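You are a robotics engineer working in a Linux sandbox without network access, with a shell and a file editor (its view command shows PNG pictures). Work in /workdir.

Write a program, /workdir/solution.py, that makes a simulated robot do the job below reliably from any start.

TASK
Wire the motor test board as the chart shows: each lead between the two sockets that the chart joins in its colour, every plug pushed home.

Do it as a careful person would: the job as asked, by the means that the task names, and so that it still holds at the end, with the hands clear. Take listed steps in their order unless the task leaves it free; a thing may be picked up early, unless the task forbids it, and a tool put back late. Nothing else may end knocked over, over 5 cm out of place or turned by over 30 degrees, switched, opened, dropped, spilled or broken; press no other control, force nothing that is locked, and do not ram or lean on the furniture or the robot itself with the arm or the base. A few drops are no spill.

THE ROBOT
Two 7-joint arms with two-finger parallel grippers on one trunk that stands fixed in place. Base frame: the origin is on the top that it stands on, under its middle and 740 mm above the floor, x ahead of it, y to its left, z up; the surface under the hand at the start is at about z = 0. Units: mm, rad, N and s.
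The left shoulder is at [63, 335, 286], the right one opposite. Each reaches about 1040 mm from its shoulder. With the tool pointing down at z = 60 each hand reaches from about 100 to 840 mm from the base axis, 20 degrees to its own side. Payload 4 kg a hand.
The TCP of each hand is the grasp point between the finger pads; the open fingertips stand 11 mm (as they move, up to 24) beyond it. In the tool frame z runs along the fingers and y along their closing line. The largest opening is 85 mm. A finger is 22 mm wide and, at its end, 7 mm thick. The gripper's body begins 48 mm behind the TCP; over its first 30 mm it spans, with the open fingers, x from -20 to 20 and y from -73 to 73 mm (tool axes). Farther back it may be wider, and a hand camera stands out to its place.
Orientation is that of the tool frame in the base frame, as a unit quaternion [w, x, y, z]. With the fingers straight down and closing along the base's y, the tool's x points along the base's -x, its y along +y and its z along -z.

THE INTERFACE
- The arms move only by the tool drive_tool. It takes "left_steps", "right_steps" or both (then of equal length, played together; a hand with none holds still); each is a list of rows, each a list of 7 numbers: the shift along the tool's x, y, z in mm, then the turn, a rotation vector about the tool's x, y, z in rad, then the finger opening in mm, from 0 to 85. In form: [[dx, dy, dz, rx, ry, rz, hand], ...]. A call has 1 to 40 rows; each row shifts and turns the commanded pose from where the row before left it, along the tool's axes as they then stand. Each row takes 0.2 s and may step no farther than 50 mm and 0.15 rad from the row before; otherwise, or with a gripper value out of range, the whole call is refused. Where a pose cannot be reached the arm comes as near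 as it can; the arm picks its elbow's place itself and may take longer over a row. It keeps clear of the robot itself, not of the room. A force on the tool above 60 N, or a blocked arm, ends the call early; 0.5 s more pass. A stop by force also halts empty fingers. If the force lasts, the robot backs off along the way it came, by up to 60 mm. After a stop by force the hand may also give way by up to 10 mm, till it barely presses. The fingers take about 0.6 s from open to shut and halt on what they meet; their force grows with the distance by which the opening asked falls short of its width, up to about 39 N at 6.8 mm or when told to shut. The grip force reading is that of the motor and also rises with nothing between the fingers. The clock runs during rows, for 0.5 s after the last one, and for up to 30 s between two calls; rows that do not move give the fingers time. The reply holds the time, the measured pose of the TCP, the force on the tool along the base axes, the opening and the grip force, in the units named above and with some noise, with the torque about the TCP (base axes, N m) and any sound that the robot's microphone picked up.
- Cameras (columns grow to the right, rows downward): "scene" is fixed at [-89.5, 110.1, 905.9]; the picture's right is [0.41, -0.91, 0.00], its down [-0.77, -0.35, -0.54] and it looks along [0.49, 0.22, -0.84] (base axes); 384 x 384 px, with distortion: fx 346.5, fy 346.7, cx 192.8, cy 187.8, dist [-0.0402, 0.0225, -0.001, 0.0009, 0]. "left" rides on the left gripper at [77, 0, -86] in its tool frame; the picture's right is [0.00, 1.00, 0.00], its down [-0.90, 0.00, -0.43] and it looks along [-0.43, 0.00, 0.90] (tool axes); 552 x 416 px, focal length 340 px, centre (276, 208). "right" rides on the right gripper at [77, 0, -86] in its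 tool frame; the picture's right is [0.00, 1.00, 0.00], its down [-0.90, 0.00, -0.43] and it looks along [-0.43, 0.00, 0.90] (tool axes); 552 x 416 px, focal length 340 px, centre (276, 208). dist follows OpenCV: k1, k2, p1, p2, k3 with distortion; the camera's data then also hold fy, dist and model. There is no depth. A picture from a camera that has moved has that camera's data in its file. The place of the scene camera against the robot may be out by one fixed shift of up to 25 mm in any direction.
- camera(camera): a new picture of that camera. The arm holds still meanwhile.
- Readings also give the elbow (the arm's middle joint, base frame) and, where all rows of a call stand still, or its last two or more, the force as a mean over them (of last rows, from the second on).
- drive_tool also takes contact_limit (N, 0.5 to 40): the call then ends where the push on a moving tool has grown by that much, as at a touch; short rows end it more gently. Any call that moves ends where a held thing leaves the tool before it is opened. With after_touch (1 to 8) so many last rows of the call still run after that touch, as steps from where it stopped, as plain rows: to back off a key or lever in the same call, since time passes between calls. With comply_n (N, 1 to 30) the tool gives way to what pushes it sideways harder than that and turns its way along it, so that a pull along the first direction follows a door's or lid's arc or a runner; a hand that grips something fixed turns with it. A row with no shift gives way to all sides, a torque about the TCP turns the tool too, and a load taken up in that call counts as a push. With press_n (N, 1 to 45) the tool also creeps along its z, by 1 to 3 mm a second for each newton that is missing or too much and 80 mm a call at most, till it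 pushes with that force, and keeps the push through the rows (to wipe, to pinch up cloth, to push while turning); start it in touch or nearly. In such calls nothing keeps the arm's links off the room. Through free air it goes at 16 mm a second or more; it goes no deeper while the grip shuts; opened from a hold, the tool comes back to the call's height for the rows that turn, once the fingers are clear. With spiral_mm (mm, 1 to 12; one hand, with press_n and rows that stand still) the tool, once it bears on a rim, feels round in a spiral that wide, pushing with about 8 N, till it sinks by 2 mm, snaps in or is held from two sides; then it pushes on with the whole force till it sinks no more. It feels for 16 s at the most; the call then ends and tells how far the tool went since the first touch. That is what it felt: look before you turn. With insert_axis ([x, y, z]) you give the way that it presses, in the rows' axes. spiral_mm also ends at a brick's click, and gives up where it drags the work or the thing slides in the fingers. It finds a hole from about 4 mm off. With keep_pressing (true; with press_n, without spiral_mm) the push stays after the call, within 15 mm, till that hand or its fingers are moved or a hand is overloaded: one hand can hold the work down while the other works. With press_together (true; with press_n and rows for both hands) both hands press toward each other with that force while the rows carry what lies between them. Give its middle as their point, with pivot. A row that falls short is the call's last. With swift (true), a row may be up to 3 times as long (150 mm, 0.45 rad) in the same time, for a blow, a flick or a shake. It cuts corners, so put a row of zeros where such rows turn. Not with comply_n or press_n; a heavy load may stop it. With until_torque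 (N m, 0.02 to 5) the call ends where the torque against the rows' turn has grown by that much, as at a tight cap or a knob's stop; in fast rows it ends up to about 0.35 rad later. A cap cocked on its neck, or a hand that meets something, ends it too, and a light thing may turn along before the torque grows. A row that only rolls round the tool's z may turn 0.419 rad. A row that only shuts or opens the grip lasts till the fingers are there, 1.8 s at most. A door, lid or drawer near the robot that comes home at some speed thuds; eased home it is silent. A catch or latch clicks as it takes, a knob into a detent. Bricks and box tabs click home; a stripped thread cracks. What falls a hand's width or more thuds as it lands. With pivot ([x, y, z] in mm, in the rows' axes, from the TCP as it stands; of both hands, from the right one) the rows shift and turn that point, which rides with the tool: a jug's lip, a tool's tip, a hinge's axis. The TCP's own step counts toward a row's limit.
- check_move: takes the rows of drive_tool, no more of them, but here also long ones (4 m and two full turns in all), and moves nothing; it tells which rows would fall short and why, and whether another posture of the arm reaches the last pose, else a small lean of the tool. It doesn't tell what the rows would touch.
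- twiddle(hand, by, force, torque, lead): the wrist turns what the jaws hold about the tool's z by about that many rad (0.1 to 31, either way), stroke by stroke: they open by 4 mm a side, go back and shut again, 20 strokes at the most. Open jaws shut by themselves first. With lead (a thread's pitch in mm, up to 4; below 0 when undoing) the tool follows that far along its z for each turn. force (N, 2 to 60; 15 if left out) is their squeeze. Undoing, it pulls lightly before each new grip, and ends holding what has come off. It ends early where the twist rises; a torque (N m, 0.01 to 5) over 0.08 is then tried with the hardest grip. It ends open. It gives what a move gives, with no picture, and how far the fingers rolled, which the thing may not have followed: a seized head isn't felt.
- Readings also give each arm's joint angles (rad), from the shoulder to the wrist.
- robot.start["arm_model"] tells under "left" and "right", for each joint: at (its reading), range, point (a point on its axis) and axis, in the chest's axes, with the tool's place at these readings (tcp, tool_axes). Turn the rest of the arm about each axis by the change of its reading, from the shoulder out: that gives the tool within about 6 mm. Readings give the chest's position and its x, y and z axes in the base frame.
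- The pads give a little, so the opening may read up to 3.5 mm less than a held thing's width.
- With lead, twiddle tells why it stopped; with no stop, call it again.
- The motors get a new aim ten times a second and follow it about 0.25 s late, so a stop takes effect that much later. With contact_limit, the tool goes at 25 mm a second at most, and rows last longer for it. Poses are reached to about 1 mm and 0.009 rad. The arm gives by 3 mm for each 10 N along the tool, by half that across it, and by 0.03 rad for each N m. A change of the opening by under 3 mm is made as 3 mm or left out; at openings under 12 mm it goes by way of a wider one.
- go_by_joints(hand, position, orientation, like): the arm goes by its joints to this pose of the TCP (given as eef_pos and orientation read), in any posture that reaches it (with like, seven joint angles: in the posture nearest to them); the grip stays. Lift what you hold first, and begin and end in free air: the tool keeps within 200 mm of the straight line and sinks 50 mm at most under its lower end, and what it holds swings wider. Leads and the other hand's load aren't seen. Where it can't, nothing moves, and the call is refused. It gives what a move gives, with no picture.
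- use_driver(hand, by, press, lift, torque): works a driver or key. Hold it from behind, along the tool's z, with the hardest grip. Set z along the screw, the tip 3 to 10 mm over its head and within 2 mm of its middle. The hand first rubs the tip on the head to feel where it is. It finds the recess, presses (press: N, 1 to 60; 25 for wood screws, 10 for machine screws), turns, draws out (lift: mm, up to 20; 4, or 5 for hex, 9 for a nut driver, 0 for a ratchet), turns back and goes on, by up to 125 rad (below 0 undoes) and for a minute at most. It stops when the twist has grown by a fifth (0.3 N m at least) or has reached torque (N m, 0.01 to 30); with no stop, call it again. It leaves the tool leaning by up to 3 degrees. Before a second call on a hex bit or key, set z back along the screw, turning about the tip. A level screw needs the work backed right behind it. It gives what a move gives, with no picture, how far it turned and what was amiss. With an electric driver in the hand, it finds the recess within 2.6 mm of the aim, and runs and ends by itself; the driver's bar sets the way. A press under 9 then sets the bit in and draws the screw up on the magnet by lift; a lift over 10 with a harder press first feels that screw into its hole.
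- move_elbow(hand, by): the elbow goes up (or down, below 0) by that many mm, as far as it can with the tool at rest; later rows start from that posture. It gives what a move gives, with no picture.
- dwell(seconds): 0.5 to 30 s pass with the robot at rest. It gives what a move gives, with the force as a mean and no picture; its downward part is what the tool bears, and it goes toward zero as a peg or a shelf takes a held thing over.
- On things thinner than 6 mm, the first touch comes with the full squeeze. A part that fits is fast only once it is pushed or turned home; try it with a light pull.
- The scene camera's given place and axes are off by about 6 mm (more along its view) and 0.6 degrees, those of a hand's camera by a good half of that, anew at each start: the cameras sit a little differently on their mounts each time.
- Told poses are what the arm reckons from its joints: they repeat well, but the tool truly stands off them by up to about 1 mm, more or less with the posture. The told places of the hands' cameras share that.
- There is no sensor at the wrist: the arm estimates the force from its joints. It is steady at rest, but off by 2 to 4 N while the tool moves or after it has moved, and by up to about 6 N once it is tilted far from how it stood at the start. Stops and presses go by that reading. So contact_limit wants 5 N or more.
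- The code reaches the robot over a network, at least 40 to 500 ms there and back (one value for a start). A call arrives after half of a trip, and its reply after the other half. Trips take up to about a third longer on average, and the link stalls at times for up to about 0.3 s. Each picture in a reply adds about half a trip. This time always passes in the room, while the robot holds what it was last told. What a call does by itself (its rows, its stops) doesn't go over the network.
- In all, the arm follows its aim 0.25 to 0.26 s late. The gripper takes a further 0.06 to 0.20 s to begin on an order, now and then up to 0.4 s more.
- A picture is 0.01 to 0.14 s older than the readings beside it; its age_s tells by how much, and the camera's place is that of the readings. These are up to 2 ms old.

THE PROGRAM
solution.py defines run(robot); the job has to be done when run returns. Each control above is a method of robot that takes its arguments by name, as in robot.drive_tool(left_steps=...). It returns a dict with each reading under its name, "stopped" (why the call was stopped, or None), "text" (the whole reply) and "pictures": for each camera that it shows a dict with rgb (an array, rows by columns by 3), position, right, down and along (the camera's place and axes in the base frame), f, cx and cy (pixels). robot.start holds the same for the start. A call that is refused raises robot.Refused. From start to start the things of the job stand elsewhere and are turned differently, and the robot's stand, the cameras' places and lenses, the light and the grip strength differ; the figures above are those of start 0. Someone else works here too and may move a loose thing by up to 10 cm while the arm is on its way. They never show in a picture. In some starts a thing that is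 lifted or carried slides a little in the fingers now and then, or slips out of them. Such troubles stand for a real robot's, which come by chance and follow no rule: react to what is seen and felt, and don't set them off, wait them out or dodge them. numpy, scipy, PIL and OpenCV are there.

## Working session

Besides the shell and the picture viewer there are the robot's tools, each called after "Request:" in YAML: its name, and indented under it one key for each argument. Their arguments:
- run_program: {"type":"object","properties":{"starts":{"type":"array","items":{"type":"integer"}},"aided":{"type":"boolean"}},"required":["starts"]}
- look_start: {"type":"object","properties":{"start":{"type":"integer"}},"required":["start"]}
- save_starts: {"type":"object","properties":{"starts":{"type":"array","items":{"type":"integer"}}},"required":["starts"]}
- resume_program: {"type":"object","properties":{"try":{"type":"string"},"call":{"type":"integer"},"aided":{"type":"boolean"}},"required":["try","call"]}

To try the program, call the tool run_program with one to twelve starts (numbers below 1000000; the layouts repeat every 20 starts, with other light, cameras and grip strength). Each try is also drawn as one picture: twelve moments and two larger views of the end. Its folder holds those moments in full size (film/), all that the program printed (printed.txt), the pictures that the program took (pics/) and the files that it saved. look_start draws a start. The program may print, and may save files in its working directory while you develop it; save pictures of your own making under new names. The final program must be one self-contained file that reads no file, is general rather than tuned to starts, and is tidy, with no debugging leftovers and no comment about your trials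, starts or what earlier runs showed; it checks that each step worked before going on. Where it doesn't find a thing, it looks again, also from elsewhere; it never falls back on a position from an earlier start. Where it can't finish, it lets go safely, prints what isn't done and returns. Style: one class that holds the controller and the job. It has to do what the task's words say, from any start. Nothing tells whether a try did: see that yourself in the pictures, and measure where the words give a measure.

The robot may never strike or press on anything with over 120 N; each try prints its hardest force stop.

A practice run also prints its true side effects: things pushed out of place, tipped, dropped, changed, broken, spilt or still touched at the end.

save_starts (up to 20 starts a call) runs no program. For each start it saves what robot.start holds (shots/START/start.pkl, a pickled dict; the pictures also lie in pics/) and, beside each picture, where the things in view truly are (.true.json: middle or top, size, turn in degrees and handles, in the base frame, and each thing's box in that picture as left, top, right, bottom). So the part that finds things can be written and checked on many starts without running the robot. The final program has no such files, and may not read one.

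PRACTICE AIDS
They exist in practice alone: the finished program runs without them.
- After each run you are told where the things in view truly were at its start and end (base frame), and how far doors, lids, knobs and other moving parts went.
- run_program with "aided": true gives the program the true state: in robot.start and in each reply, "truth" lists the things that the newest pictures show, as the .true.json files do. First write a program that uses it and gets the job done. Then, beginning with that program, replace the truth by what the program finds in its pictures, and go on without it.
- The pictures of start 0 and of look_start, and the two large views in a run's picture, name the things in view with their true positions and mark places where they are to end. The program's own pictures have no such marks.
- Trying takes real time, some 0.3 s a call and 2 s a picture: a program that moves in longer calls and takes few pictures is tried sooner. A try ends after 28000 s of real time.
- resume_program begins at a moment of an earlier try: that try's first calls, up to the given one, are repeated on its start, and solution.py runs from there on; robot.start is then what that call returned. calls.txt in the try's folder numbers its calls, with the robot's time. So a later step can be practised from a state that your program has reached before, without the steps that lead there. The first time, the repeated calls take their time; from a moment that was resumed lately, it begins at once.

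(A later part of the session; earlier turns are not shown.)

View /workdir/view/b.png

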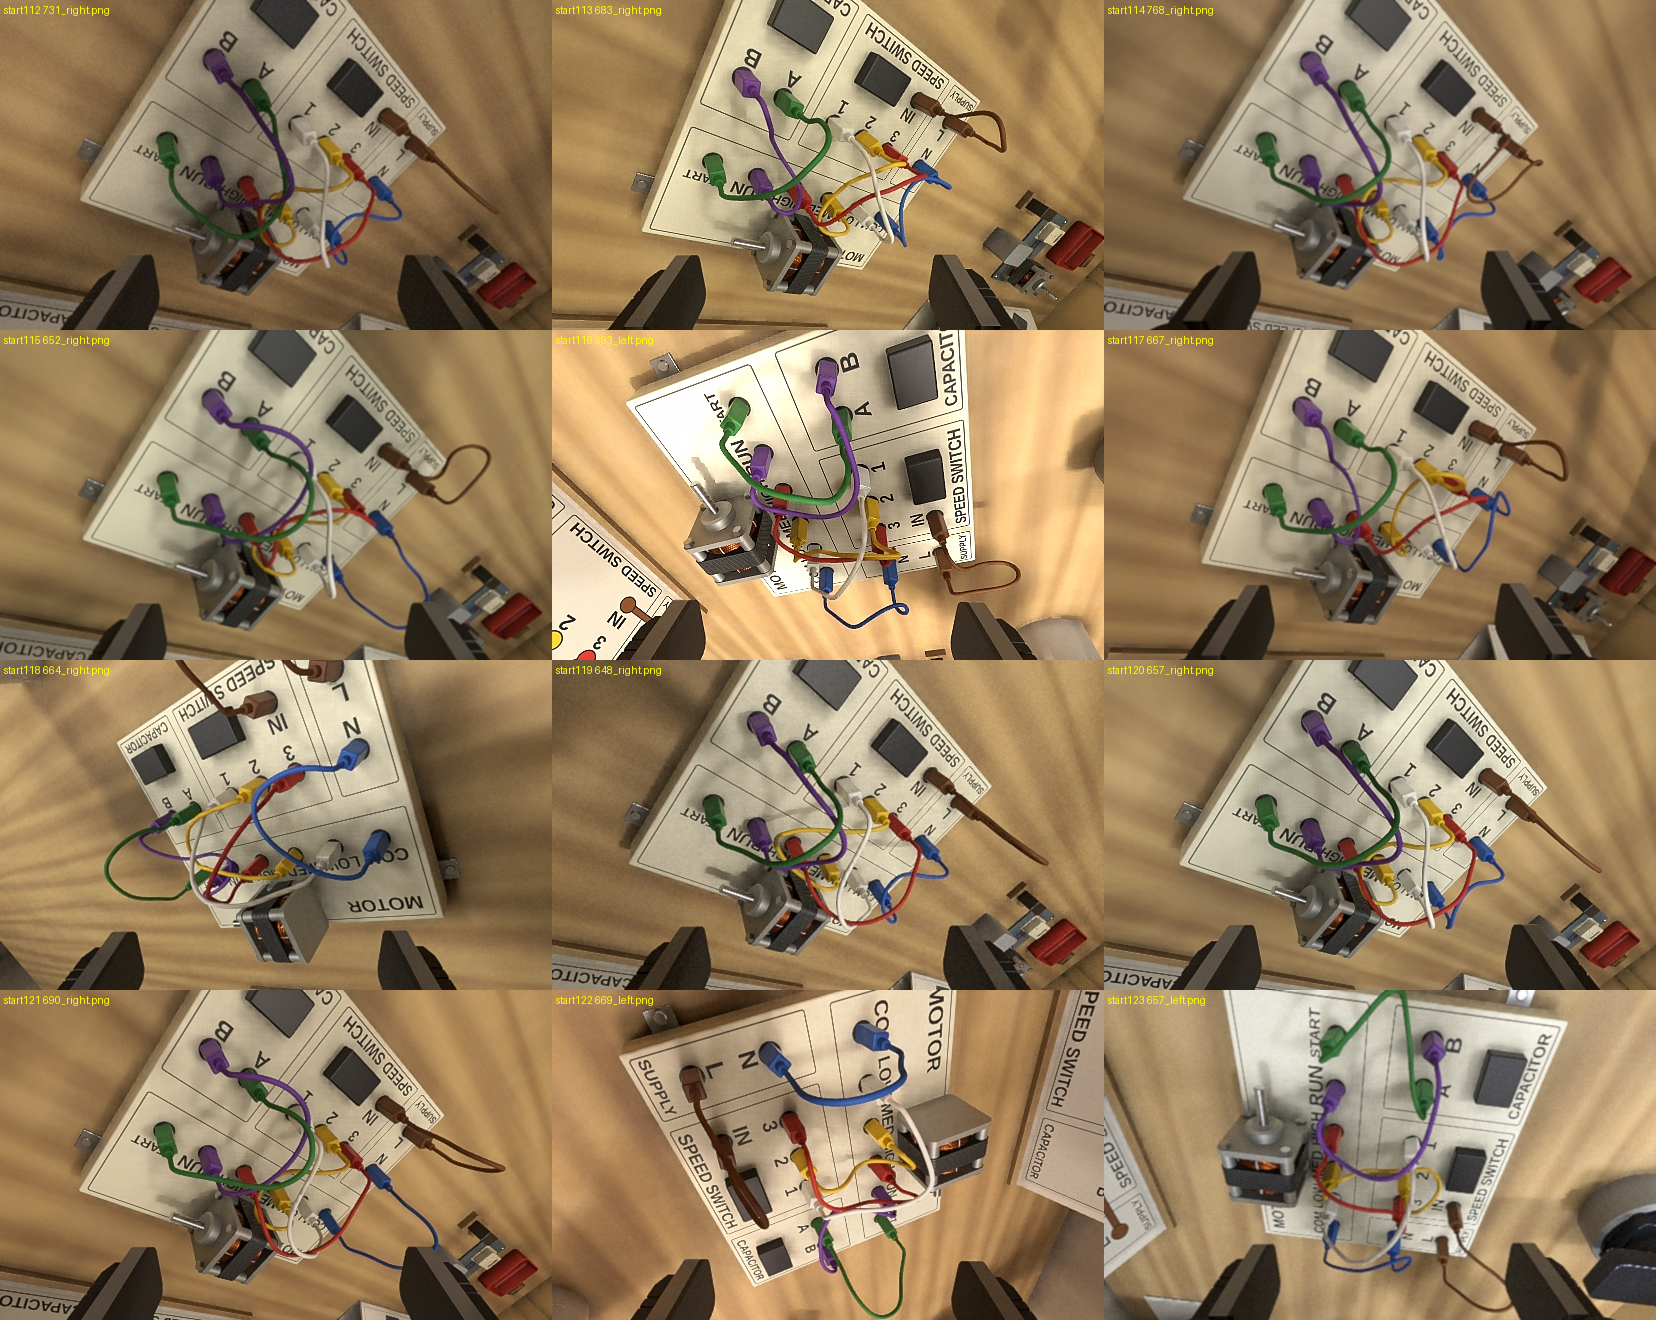

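View /workdir/view/c.png

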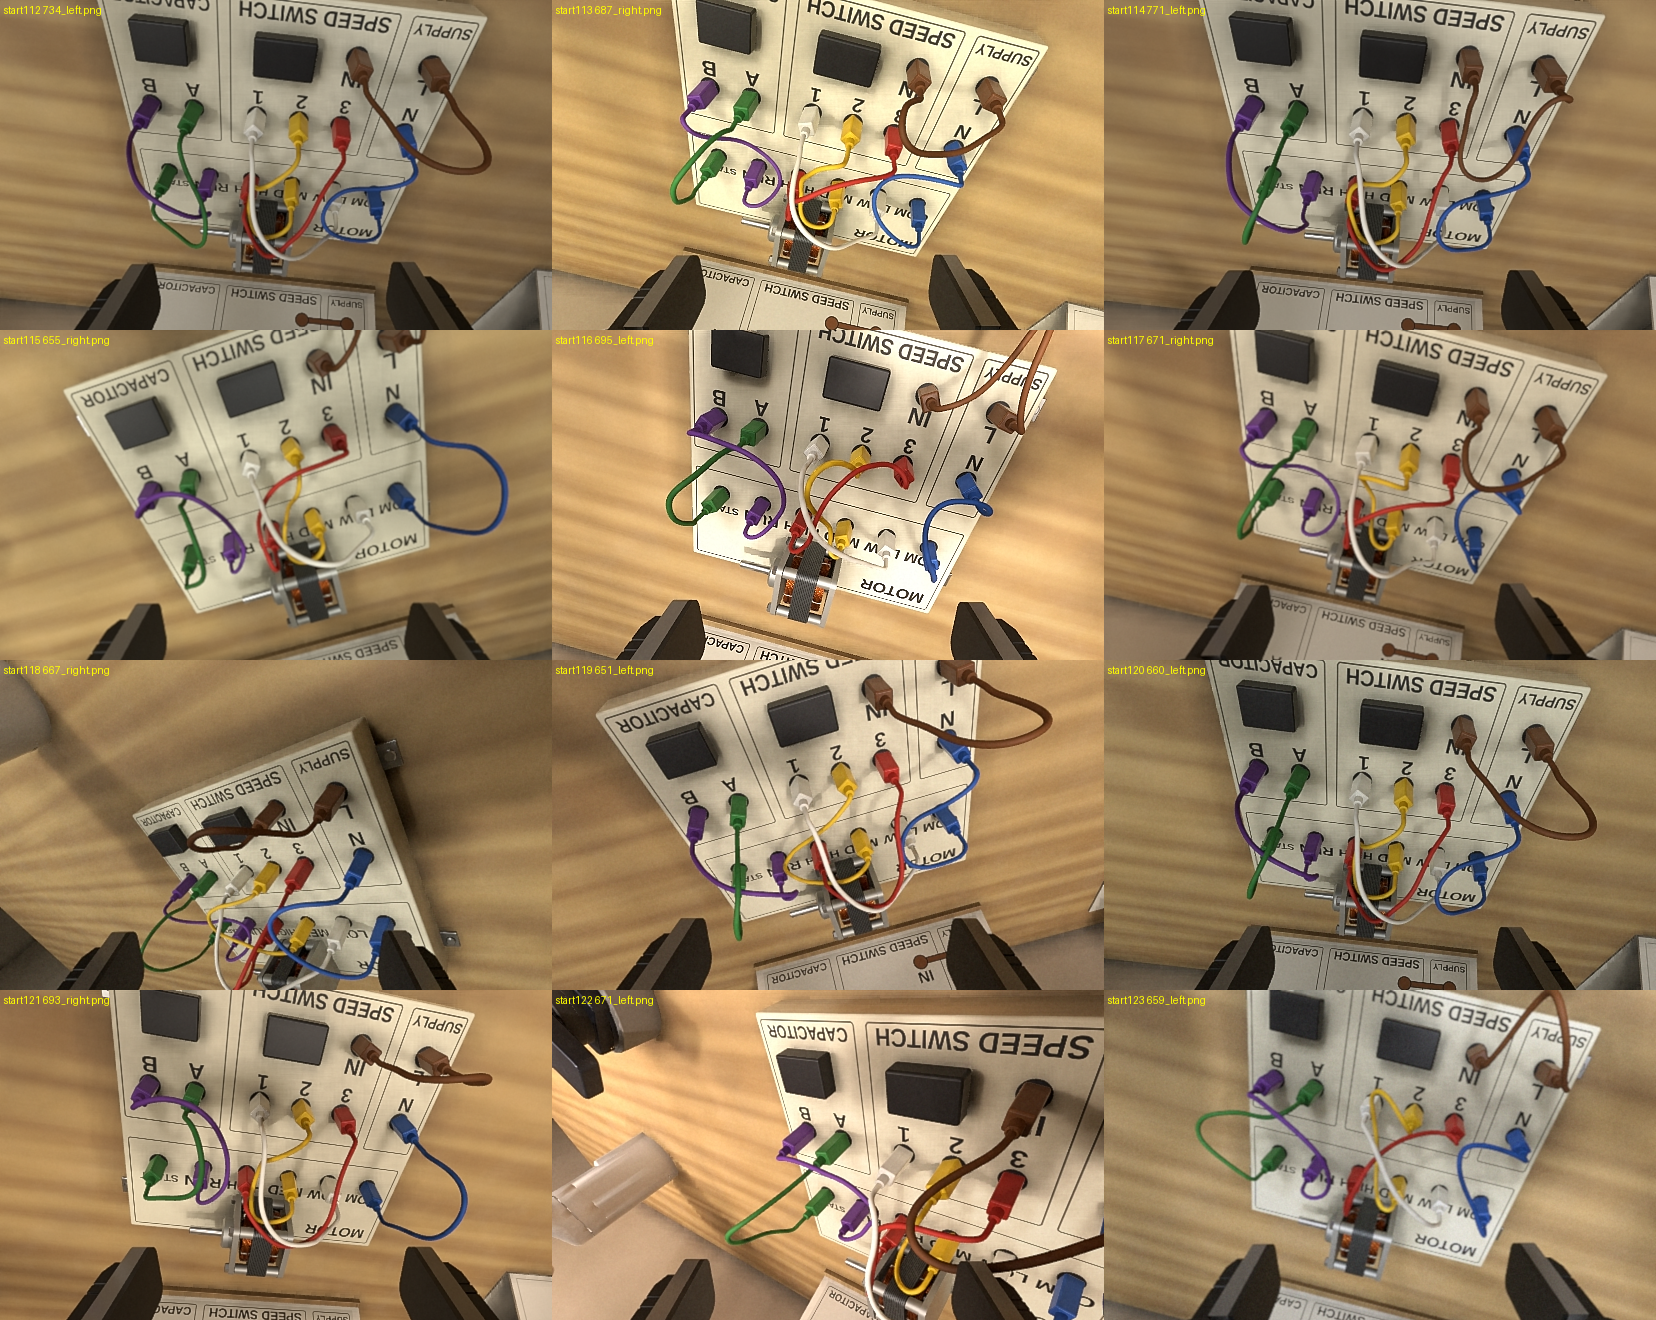

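```bash
cd /workdir; cp solution.py dev/final_v5.py; grep -n "def " solution.py | sed -n '1,200p' | awk -F: '{printf "%s:%s; ", $1, $2}' | sed 's/    def /./g; s/(self[^;]*;/;/g' | cut -c1-6000; echo; cat dev/exp.sh; cat dev/build.sh; cat dev/x_pull.py | head -60
```

```text
98:def length(v); 102:def unit(v); 107:def dot(a, b); 111:def wrap(angle); 115:def heading(angle); 119:def bearing(v); 123:def azimuth_of(poses); 127:def around(count); 131:def combinations(*ranges); 136:def turned(vectors); 141:def turn_of(matrices); 145:def yawed(angle); 149:def frame(z, x); 156:def leaning(azimuth, lean=0.0); 162:def posed(axes, place, point=(0, 0, 0)); 170:def shifted(poses, by); 174:def placed(poses, points); 179:def project(view, points); 184:def sample(image, pixels, outside=0.0); 194:def in_picture(view, pixels, border=1); 199:def corrected(view, error); 205:def exposed(rgb); 216:def view_of(picture, hand); 224:def ramp(x); 228:def likeness(rgb, colour); 248:def shaded(view); 256:def coloured(view, colour); 266:def dark_spots(view, plane, low, high); 281:def socket_spots(view); 285:def match_board(spots); 305:def socket_pixel(view, near); 332:def on_board(board, points); 337:def to_board(board, points); 341:def socket_places(board); 345:def fit_board(views, board); 347:.unpack(x); 350:.misses(x); 373:def socket_face(view, points, beside); 380:def board_shift(view, board); 401:def aligned(view, board); 406:def board_mask(view, board); 413:def board_white(views, board); 424:def chart_pairs(view, board); 455:def plug_scores(views, colour, middles, pins); 477:def in_sight(view, points); 484:def agreed(scores); 491:def find_plugs(views, colour, places, pins, most=2, least=0.3); 511:def plug_outline(eye); 542:def plug_edges(view, colour, plug, reach); 565:def fit_plug(views, colour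, plug, leeway, expected=None); 588:def lying_plugs(views, colour, board, low, high, bearings=around(32)); 609:def cable_behind(views, colour, plug); 624:def hanging_plug(views, colour, centre, least); 626:.best_fit(guesses); 645:def standing_plug(views, colour, socket, azimuths=np.radians(np.arange(0, 90, 6))); 668:def occupied(views, colour, socket); 677:def cable_points(views, colour, board); 686:def clutter(views, colour, plug); 699:def posture(shoulder, poses); 720:def tool_poses(shoulder, joints); 728:def arm_balls(shoulder, poses); 738:def finger_points(opening); 744:def box_gaps(points, boxes); 753:def ball_gaps(one, other); 761:def yaw_between(shoulder, start, goal); 768:def yaw_tied(start, goal, pivots); 774:def between(start, goal, yaw, shares, pivots=None); 788:def rows_along(poses, opening); 794:def paced(path, step, gentle=False); 807:def joined(legs); 812:def stacked(*groups); 817:def chosen(poses, which); 821:def raised(poses, by); 825:def viewing_poses(target, distance, sight); 834:def station(centre, azimuth, turn, lean, out, up); 839:def abreast(centre, azimuth); 844:def lead_under(poses, hold); 850:def backed(poses, by); 855:def above(poses); 860:def holding(slant, middle); 865:def flat_holds(); 876:def slant_of(hold); 880:def insertable(hold); 886:def snagging(cables, tips); 892:def crushing(cables, poses); 900:def arch(one, other); 907:def crowded(gaps, need, want); 915:.__init__; 943:.pose; 947:.poses; 950:.roll; 953:.contorted; 958:.width; 961:.listen; 967:.picture; 973:.socket; 976:.dangling; 981:.cables; 988:.supposing; 996:.boxes; 1002:.room; 1020:.apart; 1024:.winding; 1035:.awkward; 1040:.hindrance; 1056:.ways; 1069:.ways_through; 1073:.route; 1100:.route_alone; 1117:.route_together; 1126:.resting_pose; 1139:.drive; 1151:.arrived; 1155:.follow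; 1168:.move; 1171:.raise_elbows; 1177:.travel; 1193:.carry; 1201:.settle; 1213:.grip; 1220:.press; 1225:.rest; 1234:.look; 1256:.find_board; 1279:.read_chart; 1289:.best_pick; 1305:.plug_near; 1314:.survey; 1326:.pick; 1339:.pinch; 1361:.lift; 1372:.lay_down; 1391:.hanging_places; 1399:    .poses(hand, stand); 1412:.stand; 1416:.stands; 1419:.watch; 1431:.reach_for; 1448:.close_in; 1460:.take; 1476:.check_hold; 1482:.hand_over; 1493:.seats; 1500:.clear_shift; 1512:.waiting_poses; 1521:.turning; 1528:.second_way; 1532:    .highest(pose, share); 1551:.beginnings; 1571:.make_plan; 1590:.workable; 1603:.retreat; 1622:.plug_first; 1639:.plug_second; 1650:.hover; 1655:.tip; 1658:.set_in; 1670:.see_plug; 1675:.push_home; 1690:.insert; 1697:.leave; 1709:.way_back; 1712:.way_up; 1720:.slip_out; 1732:.withdraw; 1736:.rise; 1742:.inspect; 1762:.sighted; 1768:.judge; 1779:.closer_views; 1783:    .hiding(eyes); 1792:.regrip; 1823:.unplug; 1835:.take_up; 1845:.mend; 1857:.faults; 1860:.advance; 1890:.put_down; 1900:.regroup; 1918:.attempt; 1930:.let_go; 1935:.clear_away; 1944:.wire; 1957:.work; 1978:def run(robot); 

#!/bin/sh
# exp.sh RUNDIR ADVANCECALL FILE: dev build whose run() is replaced by the one in FILE (gets job)
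cd /workdir/dev; ./build.sh dev 99 99 $1 $2 >/dev/null; cat $3 >> ../solution.py; cat >> ../solution.py <<'P'
Dev.wire = lambda s, colour: None
Dev.work = experiment
P
#!/bin/sh
# build.sh [dev LEADS TROUBLES [RUNDIR CALL]]: solution.py from src/, with the dev hook if asked
cd /workdir/dev; cat src/*.py > ../solution.py
[ "$1" = dev ] && python - "$@" >> ../solution.py <<'P'
import sys,pickle,base64
a=sys.argv[2:]+[None]*4
st=repr(base64.b64encode(pickle.load(open('/workdir/runs/'+a[2]+'/states.pkl','rb'))[int(a[3])])) if a[2] else 'None'
print(open('hook.py').read().replace('@LEADS@',a[0] or '99').replace('@TROUBLES@',a[1] or '99').replace('@RESUME@',a[3] or 'None').replace('@STATE@',st))
P
python -m py_compile ../solution.py && wc -l ../solution.py

def experiment(s):
    def show(w):
        heard = re.findall("heard: .*", s.now["text"])
        print(w, s.pose(hand)[:3, 3], np.array(s.now[hand + '_force']), heard, [(t['centre'], t.get('tilt')) for t in s.now['truth'] if t['name'] == 'green plug'])
    s.colour = 'green'; s.inspect(); print('standing', s.standing['START'])
    s.standing['START'] = s.sighted(s.closer_views('START'), 'green', 'START'); print(s.standing['START'])
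    hand = s.regrip('START'); show('gripped')
    for k in range(3):
        s.drive(s.ways({hand: shifted(s.pose(hand), 0.6 * UP)})); show('up')
    s.press(hand, 26); show('press26')
    s.press(hand, 40); show('press40')
    s.leave(hand, 'START'); show('left'); print(s.standing['START'])
    s.standing['START'] = s.sighted(s.closer_views('START'), 'green', 'START'); print(s.standing['START'])
```

```bash
cd /workdir; grep -n "snap" solution.py; cat dev/hook.py
```

```text
935:        self.snapped = False    # whether the plug in work was heard to snap home, and not to come out again
962:        """Note whether a reply tells of a plug that snaps home or pops out, and pass it on."""
963:        for sound in re.findall("snap|pop", " ".join(re.findall("heard: .*", reply.get("text", "")))):
964:            self.snapped = sound == "snap"
1665:        self.snapped = False
1676:        """Press the plug down till it snaps home: each time harder, and giving way to what holds it from the side."""
1680:            if not self.snapped and (felt + self.see_plug(hand, socket)[1]) / 2 > 10:
1684:                if not self.snapped and length(side) > 4:
1686:            if self.snapped:        # The snap comes a little before the end of its way.
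1703:        if self.snapped or socket in self.mended and self.standing[socket][1] < PROUD:
1814:        self.inspected = self.snapped = False


# ---- dev hook (not part of the final program)
import pickle, time, traceback, sys
np.set_printoptions(precision=1, suppress=True, linewidth=170)
LEADS, TROUBLES, RESUME = @LEADS@, @TROUBLES@, @RESUME@
LOG = open('log.txt', 'w')
def log(*a): print(*a, file=LOG, flush=True)
def stack(n, skip=2):
    f = sys._getframe(skip); who = []
    while f and len(who) < n:
        if f.f_code.co_name not in ('drive', 'follow', 'move', 'call', '<genexpr>', 'advance', 'wire', 'work', 'run', 'wrapped'): who.append(f.f_code.co_name)
        f = f.f_back
    return who
class Spy:
    def __init__(s, robot): s.r = robot; s.start = robot.start; s.Refused = robot.Refused; s.n = RESUME or 0; s.t0 = time.time(); s.states = {}
    def __getattr__(s, name):
        def call(**kw):
            s.n += 1
            who = stack(2)
            try: rep = getattr(s.r, name)(**kw)
            except s.Refused as e:
                print('REFUSED', name, str(e)[:100]); log(f'{s.n} REFUSED {name} {e}'); raise
            if name == 'camera':
                if 'heard' in rep.get('text', ''): log(f"{s.n} CAMERA heard", rep['text'][:200])
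                return rep
            opts = ' '.join(f"{k[0] if k.endswith('steps') else k}={len(v) if k.endswith('steps') else v}" for k, v in kw.items() if k not in ('like', 'orientation', 'position', 'insert_axis'))
            line = f"{s.n} t={rep.get('t'):.0f} {name if name != 'drive_tool' else ''} {'<'.join(who)} {opts}"
            for h in HANDS:
                if h + '_steps' in kw or kw.get('hand') == h:
                    line += f" | {np.array(rep[h+'_eef_pos'])} F{np.array(rep[h+'_force'])} w{rep[h+'_gripper_width']}"
            for h in HANDS:
                if JOB.board is not None:
                    w, x, y, z = rep[h + '_orientation']; P = posed(Rotation.from_quat([x, y, z, w]).as_matrix(), np.array(rep[h + '_eef_pos'], float))
                    e = np.array(rep[h + '_elbow']); d = length(e - posture(JOB.shoulder[h], P).elbow); g = 410 - to_board(JOB.board, e)[0]
                    if d > 170 or g < 140: line += f' ELB{h[0]}{d:.0f}/{g:.0f}'
            if rep.get('stopped'): line += ' STOP ' + str(rep['stopped'])[:100]
            extra = [l for l in rep.get('text', '').split('\n') if not l.startswith(('left_', 'right_', 't:', 'chest', 'truth', 'stopped', 'right joints allow', 'left joints allow', 'stops so far', 'hardest press')) and l.strip()]
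            if extra: line += ' TXT ' + ' / '.join(extra)[:260]
            log(line)
            return rep
        return call
_fit = fit_plug
def fit_plug(views, colour, plug, leeway, expected=None):
    r = _fit(views, colour, plug, leeway, expected)
    who = stack(1)[0]
    if who not in ('lying_plugs', 'standing_plug', 'hanging_plug', 'best_fit'):
        JOB.note(who, r[0], r[1])
    return r
_hang = hanging_plug
def hanging_plug(views, colour, centre, least):
    r = _hang(views, colour, centre, least)
    if r is None: log('   no hanging plug')
    else: JOB.note(f'hang {r[:3,3]-centre}', r, 0)
    return r
_height = standing_plug
def standing_plug(views, colour, socket, *az):
    r = _height(views, colour, socket, *az)
    if az: JOB.note(f'proud {r[1]:.1f}', posed(frame(-UP, heading(r[0])), socket + UP * (14 + r[1])), 0, colour)
    return r
_shift = board_shift
def board_shift(view, board):
    r = _shift(view, board); log('   board shift', r); return r
class Done(Exception): pass
class Dev(Wiring):
    k = 0; leads = 0; troubles = 0
    def note(s, what, P, support, colour=None):
        line = f"   {what} sup{support:.2f} at {P[:3,3]} pin {P[:3,2]*57.3}"
        ts = [t for t in s.now.get('truth') or [] if t['name'] == (colour or s.colour) + ' plug']
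        if ts:
            c = P[:3, 3] + 3 * P[:3, 2]; t = min(ts, key=lambda t: length(c - t['centre']))
            line += f" ERR {c - t['centre']} tilt {np.degrees(np.arccos(-P[2,2])):.0f}/{t.get('tilt')}"
        elif what.startswith('proud'): line += ' ERR [0] tilt -'
        log(line)
    def check_hold(s, hand, view):
        super().check_hold(hand, view); h = s.held[hand]
        log(f"   hold {hand} {h[:3,3]} slant {np.degrees(slant_of(h)):.1f} ok={insertable(h)}")
    def inspect(s):
        super().inspect(); log('   inspect', ' '.join(f'{k}:{v[1]:.1f}' for k, v in s.standing.items() if k in s.plugged), {c[0]: len(p) for c, p in s.strands.items()}, s.strays or '')
    def closer_views(s, socket):
        log('   closer', socket, 'home' if socket in s.home else 'proud' if socket in s.plugged else 'empty', s.standing.get(socket)); return super().closer_views(socket)
    def clear_shift(s, *a):
        r = super().clear_shift(*a)
        if stack(1)[0] == 'plug_first': log('   column', r)
        return r
    def picture(s, hand):
        v = super().picture(hand); s.k += 1
        d = dict(vars(v)); d['maps'] = {}; d['rgb'] = v.rgb.astype(np.uint8)
        d.update(board=s.board, pose={h: s.pose(h) for h in HANDS}, truth=s.now.get('truth'), t=s.now['t'], call=s.robot.n, width=s.now[hand + '_gripper_width'], colour=s.colour, held=dict(s.held), plugged=set(s.plugged), plan=s.plan, strands=s.strands)
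        who = [w for w in stack(4) if w not in ('look', 'see_plug')][0]
        v.name = f'v{s.robot.n:04d}_{who}_{hand[0]}'
        pickle.dump(d, open(v.name + '.pkl', 'wb')); log(f'{s.robot.n} pic {v.name}')
        return v
    def advance(s):
        s.robot.states[s.robot.n] = pickle.dumps({k: v for k, v in vars(s).items() if k not in ('robot', 'now', 'overview')})
        s.robot.states['now', s.robot.n] = {k: v for k, v in s.now.items() if k != 'pictures'}
        pickle.dump(s.robot.states, open('states.pkl', 'wb'))
        log(f'== {s.robot.n} advance {s.colour} held={list(s.held)} plugged={sorted(s.plugged)}')
        try: super().advance()
        except Trouble as e:
            log('!! TROUBLE', e); s.troubles += 1
            if s.troubles > TROUBLES: print(s.robot.n, e); raise Done
            raise
        except (ValueError, cv2.error):
            log('!! TROUBLE BUG', traceback.format_exc()); raise
    def wire(s, colour):
        super().wire(colour); s.leads += 1
        if s.leads >= LEADS: raise Done
    def find_board(s):
        if not RESUME: super().find_board(); log('board', s.board * [1, 1, 57.3], s.camera_error, s.white)
    def read_chart(s):
        if not RESUME: super().read_chart()
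def run(robot):
    global JOB
    spy = Spy(robot)
    if RESUME:
        import base64
        job = Dev.__new__(Dev); job.robot = spy; job.now = robot.start; job.overview = []
        vars(job).update(pickle.loads(base64.b64decode(@STATE@))); vars(job).setdefault('strands', {'old': vars(job).pop('cables', None)}); job.leads = job.troubles = 0; job.snapped = False; vars(job).setdefault('home', set(job.plugged)); vars(job).setdefault('strays', set()); vars(job).setdefault('pulled', set())
    else: job = Dev(spy)
    JOB = job
    try:
        if RESUME: job.wire(job.colour)
        job.work()
    except Done: pass
    except Exception: print(traceback.format_exc()[-600:])
    print('end t', job.now['t'], 'wall', round(time.time() - spy.t0), 'calls', spy.n, 'plugged', len(job.plugged))
    pickle.dump({k: v for k, v in vars(job).items() if k not in ('robot', 'now', 'overview')}, open('state.pkl', 'wb'))
```

```bash
cd /workdir; sed -n '1139,1232p;1650,1800p' solution.py; sed -n 1,96p solution.py
```

```text
    def drive(self, ways, **options):
        """Lead the hands along their ways; tells why the move was stopped, or None."""
        rows = {hand: rows_along(way, self.opening[hand]) for hand, way in ways.items()}
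        for first in range(0, min(map(len, rows.values())), 40):
            self.now = self.listen(self.robot.drive_tool(
                **{f"{hand}_steps": steps[first:first + 40].tolist() for hand, steps in rows.items()}, **options))
            if any(self.width(hand) < 8 for hand in self.held):
                raise Trouble("a plug has slipped from the fingers")
            if self.now["stopped"]:
                return self.now["stopped"]
        return None

    def arrived(self, hand, goal):
        miss = np.linalg.inv(goal) @ self.pose(hand)
        return length(miss[:3, 3]) < 4 and length(turn_of(miss[:3, :3])) < 0.04

    def follow(self, ways):
        """Lead the hands along their ways, and see that they get to the end."""
        goals = {hand: way[-1] for hand, way in ways.items()}
        for _ in range(2):
            stopped = self.drive(ways)
            if stopped:
                raise Trouble(f"a move was stopped: {stopped}")
            if all(self.arrived(hand, goal) for hand, goal in goals.items()):
                return
            self.raise_elbows(goals)
            ways = self.ways(goals)
        raise Trouble("a hand fell short of its pose")

    def move(self, hand, goal, **options):
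        self.follow(self.ways({hand: goal}, **options))

    def raise_elbows(self, hands):
        for hand in hands:
            sag = posture(self.shoulder[hand], self.pose(hand)).elbow[2] - self.now[f"{hand}_elbow"][2]
            if sag > 12:
                self.now = self.robot.move_elbow(hand=hand, by=float(min(sag + 10, 400)))

    def travel(self, hand, goal):
        """Take one hand to a far pose, and see that its elbow is up there."""
        other = OTHER[hand]
        if not self.arrived(hand, goal):
            if other not in self.held and self.board is not None and self.apart({hand: goal, other: self.pose(other)}) < 30:
                self.rest(other, goal)
            ways = self.route_alone(hand, goal)
            if not ways:
                raise Trouble(f"no free way for the {hand} hand")
            if stopped := self.drive(ways):
                raise Trouble(f"a move was stopped: {stopped}")
        self.raise_elbows([hand])
        arm = posture(self.shoulder[hand], goal)
        if length(self.now[f"{hand}_elbow"] - arm.elbow) > 120 or not self.arrived(hand, goal):
            self.settle(hand, goal)

    def carry(self, goals):
        """Take both hands, with the lead between them, to far poses."""
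        if not all(self.arrived(hand, goal) for hand, goal in goals.items()):
            ways = self.route_together(self.poses(), goals)
            if not ways:
                raise Trouble(f"no free way for the {self.colour} lead")
            self.follow(ways)

    def settle(self, hand, goal):
        """Go by the joints to a pose nearby, into the posture with the elbow up."""
        x, y, z, w = Rotation.from_matrix(goal[:3, :3]).as_quat()
        like = posture(self.shoulder[hand], goal).joints * JOINT_SIGNS[hand]
        try:
            self.now = self.robot.go_by_joints(hand=hand, position=goal[:3, 3].tolist(),
                                               orientation=[w, x, y, z], like=like.tolist())
        except self.robot.Refused:
            pass
        if not self.arrived(hand, goal):
            raise Trouble(f"the {hand} hand cannot reach its pose")

    def grip(self, hand, opening):
        self.opening[hand] = float(opening)
        if opening > 0:
            self.held.pop(hand, None)
            self.pulled.discard(hand)
        self.now = self.listen(self.robot.drive_tool(**{f"{hand}_steps": [[0, 0, 0, 0, 0, 0, self.opening[hand]]]}))

    def press(self, hand, force, **options):
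        """Push straight down with this force."""
        down = -self.pose(hand)[2, :3]
        self.drive({hand: np.array([self.pose(hand)] * 7)}, press_n=force, insert_axis=down.tolist(), **options)

    def rest(self, hand, *coming):
        """Take the hand out of the way of the other one, and of the poses that it is going to."""
        cost, pose = self.resting_pose(hand, self.pose(OTHER[hand]), *coming)
        if cost >= 100:
            raise Trouble(f"no room for the {hand} hand")
        self.travel(hand, pose)
        if self.contorted(hand):
            self.settle(hand, pose)
    def hover(self, hand, place):
        """Set the held plug upright with its tip just over a place."""
        plug = posed(frame(-UP, self.pose(hand)[:3, 0]), place + UP * (PIN_TIP + 5))
        self.move(hand, plug @ np.linalg.inv(self.held[hand]), step=6)

    def tip(self, hand):
        return placed(self.pose(hand) @ self.held[hand], UP[None] * PIN_TIP)[0]

    def set_in(self, hand, socket):
        """Bring the pin into the socket; if it meets the rim, feel round for the hole."""
        self.hover(hand, self.socket(socket))
        view = self.picture(hand)
        self.check_hold(hand, view)
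        place = self.socket(socket) + board_shift(view, self.board)
        self.hover(hand, place)
        self.snapped = False
        self.drive(self.ways({hand: shifted(self.pose(hand), -11 * UP)}, step=2), contact_limit=6)
        if place[2] - self.tip(hand)[2] < 2:
            self.press(hand, 15, spiral_mm=6)

    def see_plug(self, hand, socket, turns=(0,)):
        """Which way the plug between the fingers faces, and how far it is from home."""
        view = aligned(self.picture(hand), self.board)
        return standing_plug([view], self.colour, self.socket(socket), azimuth_of(self.pose(hand)) + np.radians(turns))

    def push_home(self, hand, socket):
        """Press the plug down till it snaps home: each time harder, and giving way to what holds it from the side."""
        for force in (26, 35, 44):
            self.press(hand, force)
            felt = self.tip(hand)[2] - BOARD_TOP + PIN_TIP - BODY_HALF[2]
            if not self.snapped and (felt + self.see_plug(hand, socket)[1]) / 2 > 10:
                raise Trouble(f"the {self.colour} plug does not go into socket {socket}")
            for _ in range(3):
                side = np.array(self.now[f"{hand}_force"]) * [1, 1, 0]
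                if not self.snapped and length(side) > 4:
                    self.drive(self.ways({hand: shifted(self.pose(hand), np.clip(0.13 * side, -2, 2))}))
            if self.snapped:        # The snap comes a little before the end of its way.
                self.press(hand, force)
                return

    def insert(self, hand, socket):
        """Set the plug into the socket beside it, push it home and let go."""
        self.raise_elbows([hand])
        self.set_in(hand, socket)
        self.push_home(hand, socket)
        self.leave(hand, socket)

    def leave(self, hand, socket):
        """Let go of a plug in its socket, and see whether it stays home."""
        self.grip(hand, 19)
        self.plugged.add(socket)
        self.inspected = False
        self.standing[socket] = self.see_plug(hand, socket, np.arange(-36, 37, 6))
        if self.snapped or socket in self.mended and self.standing[socket][1] < PROUD:
            self.home.add(socket)
        self.withdraw(hand)

    # Getting out from among the leads

    def way_back(self, hand):
        return self.ways_through(self.retreat(hand, self.poses()), step=10)

    def way_up(self, hand):
        """The way straight up for a hand with a plug: till its lead hangs free if it can, or a little if it is low."""
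        pose = self.pose(hand)
        heights = np.arange(0, max((320 if self.dangling(hand) else 110) - pose[2, 3], 1), 10)
        way = shifted(pose, np.outer(heights, UP))
        easy = (posture(self.shoulder[hand], way).ease > 0) & (self.apart({**self.poses(), hand: way}) > 5)
        return {hand: way[np.logical_and.accumulate(easy | (heights < 25))]}

    def slip_out(self, hand, way, limits=(15, 25, 40)):
        """Take the hand along way(hand), feeling for a pull, and slip sideways from a lead
        that is caught; each time it may pull harder. Tells whether it got out."""
        middle = backed(self.pose(hand), 40)
        for limit, side in [(limits[0], 0), *itertools.product(limits, (-1, 1))]:
            aside = middle @ posed(yawed(0.4 * side), side * np.array([0, 45, 0]))
            if side and self.hindrance({hand: aside}) < 100:
                self.drive(self.ways({hand: aside}, step=5), contact_limit=limit)
            if not self.drive(way(hand), contact_limit=limit):
                return True
        return False

    def withdraw(self, hand):
        if not self.slip_out(hand, self.way_back):
            raise Trouble(f"a lead is caught on the {hand} hand")

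    def rise(self, hand):
        if not self.slip_out(hand, self.way_up):
            raise Trouble(f"the {self.colour} lead is caught")

    # Checking and mending

    def inspect(self):
        """Look the board over: see where the cables run and how each plug stands. What seems amiss gets a closer look."""
        views = [aligned(self.look(on_board(self.board, [-5, -35 * aside, 50]), 285,
                                   yawed(self.board[2]) @ [ahead, aside, -1]), self.board)
                 for ahead, aside in ((0.25, 0.7), (0.75, 0), (0.25, -0.7))]
        begun = [colour for colour in self.chart if colour == self.colour or self.plugged & set(self.chart[colour])]
        self.strays = {colour for colour in self.chart if colour not in begun
                       for plug in lying_plugs(views, colour, self.board, -BOARD_HALF, BOARD_HALF)
                       if length(to_board(self.board, plug.pose[:3, 3])[:2] - SOCKET_XY).min() < 22}
        # The white cable cannot be told from the board.
        self.strands = {colour: cable_points(views, colour, self.board) if colour in HUES
                        else arch(*map(self.socket, self.chart[colour])) for colour in [*begun, *self.strays]}
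        for colour in begun:
            for socket in self.chart[colour]:
                seen = self.sighted(views, colour, socket)
                home = seen and socket in self.home and max(seen[1], self.standing[socket][1]) < PROUD
                if not home and (seen or socket in self.plugged):
                    self.judge(colour, socket)
        self.inspected = True

    def sighted(self, views, colour, socket):
        """Which way the plug in a socket faces in these views, and how far it is from home; None if there is none."""
        if occupied(views, colour, self.socket(socket)) > (-0.05 if socket in self.plugged else 0.3):
            return standing_plug(views, colour, self.socket(socket))
        return None

    def judge(self, colour, socket):
        """Look closely whether a socket has its plug, and whether that is still home."""
        seen = self.sighted(self.closer_views(socket), colour, socket)
        if seen:
            self.plugged.add(socket)
            self.standing[socket] = seen
        else:
            self.plugged.discard(socket)
        if not seen or seen[1] > PROUD * (1 + self.mended.count(socket)):
            self.home.discard(socket)

    def closer_views(self, socket):
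        """Two slanting views of a socket, past whatever stands round it."""
        place, cables = self.socket(socket), KDTree(np.vstack(list(self.strands.values())))

        def hiding(eyes):
            sights = unit(eyes - place)
            lines = place + np.multiply.outer([0, 14, 28], UP)[:, None, None] + sights * np.arange(24, 160, 4)[:, None]
            blocked = (cables.query(lines)[0] < 6) | (box_gaps(to_board(self.board, lines), self.boxes()) < 2)
            return 4 * blocked.any(-1).mean(0) + 15 * np.maximum(sights[:, 0, 2] - 0.8, 0)

        return [aligned(self.look(place + 15 * UP, 260, yawed(self.board[2]) @ [0.6, aside, -1], hiding=hiding), self.board)
                for aside in (-0.6, 0.6)]

    def regrip(self, socket):
        """Take a plug again as it stands in its socket; gives the hand that has it."""
        azimuth, proud = self.standing[socket]
        quarter, turn = combinations(around(4), np.radians([0, -10, 10, -20, 20]))
        options = []
        for hand in HANDS:
            with self.supposing(self.plugged - {socket}):
                seats, costs = self.seats(hand, socket, azimuth + quarter + turn)
            gaps = box_gaps(placed(np.linalg.inv(seats), self.cables), FINGER_PATH).min(-1, initial=99)
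"""Wire the motor test board as its chart shows.

A plug that lies flat cannot be pushed into an upright socket with the grip that
picked it up, so each lead is passed between the hands: one lifts it by a plug,
the other takes the plug that hangs down, then the first lets go and takes its
own plug again as it hangs. Both plugs, now held pin down, are set in and pushed home.
"""
import contextlib
import itertools
import re
from types import SimpleNamespace

import cv2
import numpy as np
from scipy import ndimage
from scipy.optimize import least_squares
from scipy.sparse.csgraph import dijkstra
from scipy.spatial import KDTree
from scipy.spatial.transform import Rotation

HANDS = ("left", "right")
OTHER = {"left": "right", "right": "left"}
UP = np.array([0.0, 0.0, 1.0])

# The board, in its own frame: x away from the user, y to the left (mm).
BOARD_TOP = 30.0
BOARD_HALF = np.array([120.0, 130.0])
SOCKET_RADIUS = 8.0
SOCKETS = {
    "COM": (40, 100), "LOW": (40, 60), "MED": (40, 20), "HIGH": (40, -20),
    "RUN": (40, -60), "START": (40, -100), "N": (-30, 105), "3": (-30, 52),
    "2": (-30, 17), "1": (-30, -18), "A": (-30, -70), "B": (-30, -105),
    "L": (-85, 105), "IN": (-85, 52),
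}
SOCKET_XY = np.array(list(SOCKETS.values()), float)
# What stands on it, as boxes (low corner, high corner): itself, motor, shaft, switch, capacitor.
BOARD_BOXES = np.array([
    [[-120, -130, 0], [120, 130, BOARD_TOP]], [[63, -27, 0], [124, 25, 90]],
    [[80, -62, 0], [107, -27, 73]], [[-100, -23, 0], [-69, 23, 47]],
    [[-101, -106, 0], [-69, -67, 50]]], float)

# What stands round it: table, wall, chart (in three steps), leaning card (four), spare parts (three).
BENCH_BOXES = np.array([
    [[-2000, -2000, -999], [2000, 2000, 0]], [[410, -2000, 0], [500, 2000, 2000]],
    [[248, -172, 0], [410, 172, 70]], [[277, -172, 0], [410, 172, 160]], [[305, -172, 0], [410, 172, 370]],
    [[165, 361, 0], [410, 750, 70]], [[203, 361, 0], [410, 750, 140]], [[243, 361, 0], [410, 750, 210]],
    [[283, 361, 0], [410, 750, 280]], [[-74, 394, 0], [-41, 432, 44]], [[2, 389, 0], [48, 432, 48]],
    [[-80, 490, 0], [110, 800, 70]]], float)
# Spots (board frame) over which the leads are looked for: beside the board, on and before it, farther out.
SURVEYS = (((-40, -240), (120, -240), (120, 260), (-40, 260)), ((-150, -110), (40, -70), (40, 70), (-150, 110)),
           ((-140, -330), (160, -330), (160, 330), (-140, 330)))

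# Lead colours: hue and its leeway (degrees), least saturation. The board's face is cream.
HUES = {"red": (4, 10, 0.13), "brown": (23, 8, 0.05), "yellow": (51, 8, 0.16), "green": (124, 30, 0.06),
        "blue": (-137, 20, 0.09), "purple": (-91, 20, 0.07)}
COLOURS = (*HUES, "white")
WARM = np.array([1.12, 1.0, 0.84])      # the light that the table throws back
CREAM = np.array([1.012, 1.0, 0.932])

# A plug, about the middle of its square body, with z along its pin (mm).
BODY_HALF = np.array([6.0, 6.0, 14.0])
BEVEL, COLLAR_RADIUS, PIN_RADIUS, PIN_TIP = 1.0, 3.3, 1.65, 28.0
# How far from home a plug may seem to stand, how far apart a lead's plugs may be, and the height that clears the cables.
PROUD, TETHER, OVERHEAD = 1.8, 140.0, 125.0

# A plug is held pin down at a slant to the fingers, so that its cable clears the palm.
SLANT = np.radians(32)
GRIP_POINT = np.array([-1.5, 0.0, 21.0])
FINGERTIP = np.array([11.0, 0.0, 24.5])
# Stations of a hand about the place where a plug hangs: turn and lean (degrees), outwards and up (mm).
HOLD_FLAT, HOLD_UPRIGHT = (0, 15, 66, 212), (0, 10, 38, 166)
ABREAST, LET_GO = (0, 25, 70, 110), (0, 40, 65, 45)
WATCH = ((18, 35, 88, 87), (-18, 35, 88, 87))
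REACH_IN = ((15, 32, 12, 18), (-15, 32, 12, 18), (0, 45, 15, 15))

# The arm's links, how far its elbow may stray, and the hand camera's place and axes in the tool frame.
UPPER_ARM, FOREARM, WRIST, ELBOW_PLAY = 421.0, 314.5, 310.0, 100.0
JOINT_SIGNS = {"left": np.ones(7), "right": np.array([-1, 1, -1, 1, -1, 1, -1])}
CAMERA_AT = np.array([77.0, 0.0, -86.0])
CAMERA_AXES = np.array([[0, -0.903, -0.43], [1, 0, 0], [0, -0.43, 0.903]])
# Corners on the outside of a finger: half its width, how far behind the pad's face, and z.
FINGER_CORNERS = np.array([[11, 7, 24], [11, 7, 8], [8, 14, 17], [8, 14, 4], [8, 15, -9], [8, 22, -19], [19, 10, -22],
                           [13, 40, -21], [13, 47, -28], [19, 18, -40], [13, 53, -45], [13, 56, -62]], float)
# The box on the back of the hand, which a held plug's cable has to pass, and the space that the fingers sweep.
HAND_BACK = np.array([[[-55, -18, -117], [55, 18, -81]]], float)
FINGER_PATH = np.array([[[-11, -19, -140], [11, 19, 0]]], float)
# The hand's bulk as balls (x, y, z, radius) in the tool frame.
HAND_BALLS = np.array([
    [0, 0, -12, 20], [0, 25, -28, 19], [0, -25, -28, 19], [0, 46, -62, 23], [0, -46, -62, 23],
    [0, 0, -75, 32], [-42, 0, -99, 23], [80, 0, -97, 25], [58, 30, -151, 28], [58, -30, -151, 28],
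    [0, 0, -120, 41], [0, 0, -165, 43], [0, 0, -215, 45], [0, 0, -265, 47]], float)


class Trouble(Exception):
    """A step did not work out."""
```

```bash
cd /workdir; awk '{printf "%s:%s:%s ", $1, $2, substr($4,1,2)}' runs/039_start119/calls.txt | cut -c1-3300; echo; ls runs/039_start119/pics | grep png | sort -n | head -75 | tr '\n' ' '
```

```text
1:3.9:dr 2:4.1:ca 3:8.9:dr 4:11.2:dr 5:11.3:ca 6:14.2:dr 7:14.3:ca 8:17.1:dr 9:18.6:mo 10:18.8:ca 11:21.4:dr 12:23.7:mo 13:23.9:ca 14:29.8:dr 15:34.2:dr 16:34.4:ca 17:37.2:dr 18:37.3:ca 19:40.0:dr 20:41.7:mo 21:41.9:ca 22:44.7:dr 23:46.7:mo 24:46.9:ca 25:53.0:dr 26:58.0:dr 27:58.1:ca 28:73.8:dr 29:74.0:ca 30:76.9:dr 31:78.7:dr 32:78.8:ca 33:83.9:dr 34:84.1:ca 35:87.0:dr 36:89.3:dr 37:89.4:ca 38:94.1:dr 39:96.0:mo 40:96.1:ca 41:98.0:dr 42:98.1:ca 43:99.8:dr 44:101.7:dr 45:103.0:dr 46:105.2:dr 47:108.9:dr 48:116.7:dr 49:119.8:dr 50:120.0:ca 51:121.8:dr 52:121.9:ca 53:124.8:dr 54:124.9:ca 55:127.6:dr 56:127.8:ca 57:129.3:dr 58:129.4:ca 59:131.0:dr 60:131.1:ca 61:133.1:dr 62:136.1:dr 63:138.1:dr 64:139.5:dr 65:140.9:dr 66:142.3:dr 67:142.4:ca 68:144.2:dr 69:144.3:ca 70:147.7:dr 71:147.8:ca 72:151.8:dr 73:151.9:ca 74:154.7:dr 75:154.8:ca 76:156.6:dr 77:156.7:ca 78:158.3:dr 79:158.4:ca 80:160.9:dr 81:164.5:dr 82:164.6:ca 83:164.9:ca 84:167.4:dr 85:168.2:dr 86:168.4:ca 87:169.4:dr 88:171.2:dr 89:173.2:dr 90:175.0:dr 91:176.5:dr 92:176.6:ca 93:183.7:dr 94:183.8:ca 95:188.5:dr 96:194.3:dr 97:195.4:dr 98:195.5:ca 99:196.6:dr 100:198.9:dr 101:200.8:dr 102:202.6:dr 103:204.1:dr 104:204.2:ca 105:211.3:dr 106:215.8:dr 107:220.5:dr 108:221.9:mo 109:222.0:ca 110:226.7:dr 111:231.0:dr 112:231.1:ca 113:233.4:dr 114:233.6:ca 115:242.6:dr 116:245.3:dr 117:245.4:ca 118:247.1:dr 119:247.2:ca 120:249.0:dr 121:250.8:dr 122:251.9:dr 123:253.3:dr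 124:257.0:dr 125:266.6:dr 126:269.0:dr 127:274.5:dr 128:275.8:mo 129:275.9:ca 130:277.9:dr 131:278.0:ca 132:282.1:dr 133:282.3:ca 134:285.0:dr 135:285.2:ca 136:286.9:dr 137:287.0:ca 138:288.6:dr 139:288.7:ca 140:290.5:dr 141:292.2:dr 142:293.7:dr 143:295.1:dr 144:298.9:dr 145:307.1:dr 146:307.2:ca 147:309.8:dr 148:309.9:ca 149:313.7:dr 150:313.8:ca 151:316.5:dr 152:316.7:ca 153:318.4:dr 154:318.6:ca 155:320.3:dr 156:320.5:ca 157:322.4:dr 158:323.7:dr 159:325.1:dr 160:326.6:dr 161:336.1:dr 162:339.8:dr 163:342.6:dr 164:342.8:ca 165:344.7:dr 166:344.8:ca 167:348.5:dr 168:348.6:ca 169:351.5:dr 170:351.6:ca 171:353.4:dr 172:353.5:ca 173:355.1:dr 174:355.2:ca 175:357.2:dr 176:360.0:dr 177:360.2:ca 178:360.4:ca 179:363.2:dr 180:365.1:dr 181:365.3:ca 182:366.2:dr 183:368.1:dr 184:369.9:dr 185:371.8:dr 186:374.2:dr 187:374.3:ca 188:378.6:dr 189:380.3:dr 190:382.0:dr 191:385.0:dr 192:390.7:dr 193:390.9:ca 194:395.3:dr 195:398.9:dr 196:399.8:dr 197:399.9:ca 198:400.9:dr 199:402.7:dr 200:404.6:dr 201:406.4:dr 202:407.9:dr 203:408.0:ca 204:415.1:dr 205:419.8:dr 206:425.2:dr 207:425.3:ca 208:430.8:dr 209:435.6:dr 210:435.8:ca 211:438.9:dr 212:439.0:ca 213:452.0:dr 214:456.1:dr 215:456.2:ca 216:458.1:dr 217:458.3:ca 218:459.8:dr 219:461.6:dr 220:463.6:dr 221:465.2:dr 222:469.0:dr 223:478.1:dr 224:480.0:dr 225:485.9:dr 226:486.0:ca 227:488.6:dr 228:488.7:ca 229:491.9:dr 230:492.0:ca 231:494.8:dr 232:495.0:ca 233:496.5:dr 234:496.6:ca 235:498.4:dr 236:498.5:ca 237:501.0:dr 238:504.1:dr 239:506.2:dr 240:507.6:dr 241:509.1:dr 242:510.4:dr 243:510.5:ca 244:512.3:dr 245:512.4:ca 246:515.4:dr 247:515.5:ca 248:518.4:dr 249:518.5:ca 250:521.2:dr 251:521.4:ca 252:523.9:dr 253:524.0:ca 254:525.7:dr 255:525.9:ca 256:527.6:dr 257:527.8:ca 258:529.7:dr 259:533.5:dr 260:533.6:ca 261:533.9:ca 262:536.2:dr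 263:537.3:dr 264:537.4:ca 265:538.4:dr 266:540.2

000_left.png 000_right.png 000_scene.png 002_left.png 006_left.png 009_left.png 012_left.png 016_left.png 020_right.png 023_right.png 026_right.png 030_right.png 034_left.png 038_left.png 041_left.png 044_left.png 048_left.png 052_left.png 054_left.png 065_right.png 067_right.png 070_right.png 072_right.png 074_right.png 076_right.png 085_left.png 087_left.png 089_left.png 092_left.png 094_left.png 096_left.png 098_left.png 102_left.png 103_right.png 106_right.png 113_right.png 116_left.png 121_left.png 127_left.png 133_right.png 137_left.png 139_left.png 143_right.png 145_right.png 157_left.png 159_left.png 161_left.png 163_left.png 165_left.png 167_left.png 176_right.png 178_right.png 180_right.png 182_right.png 184_right.png 186_right.png 196_left.png 198_left.png 200_left.png 202_left.png 204_left.png 206_left.png 209_left.png 210_right.png 214_right.png 220_right.png 227_left.png 231_left.png 238_left.png 242_right.png 246_left.png 248_left.png 252_right.png 254_right.png 264_left.png 
```

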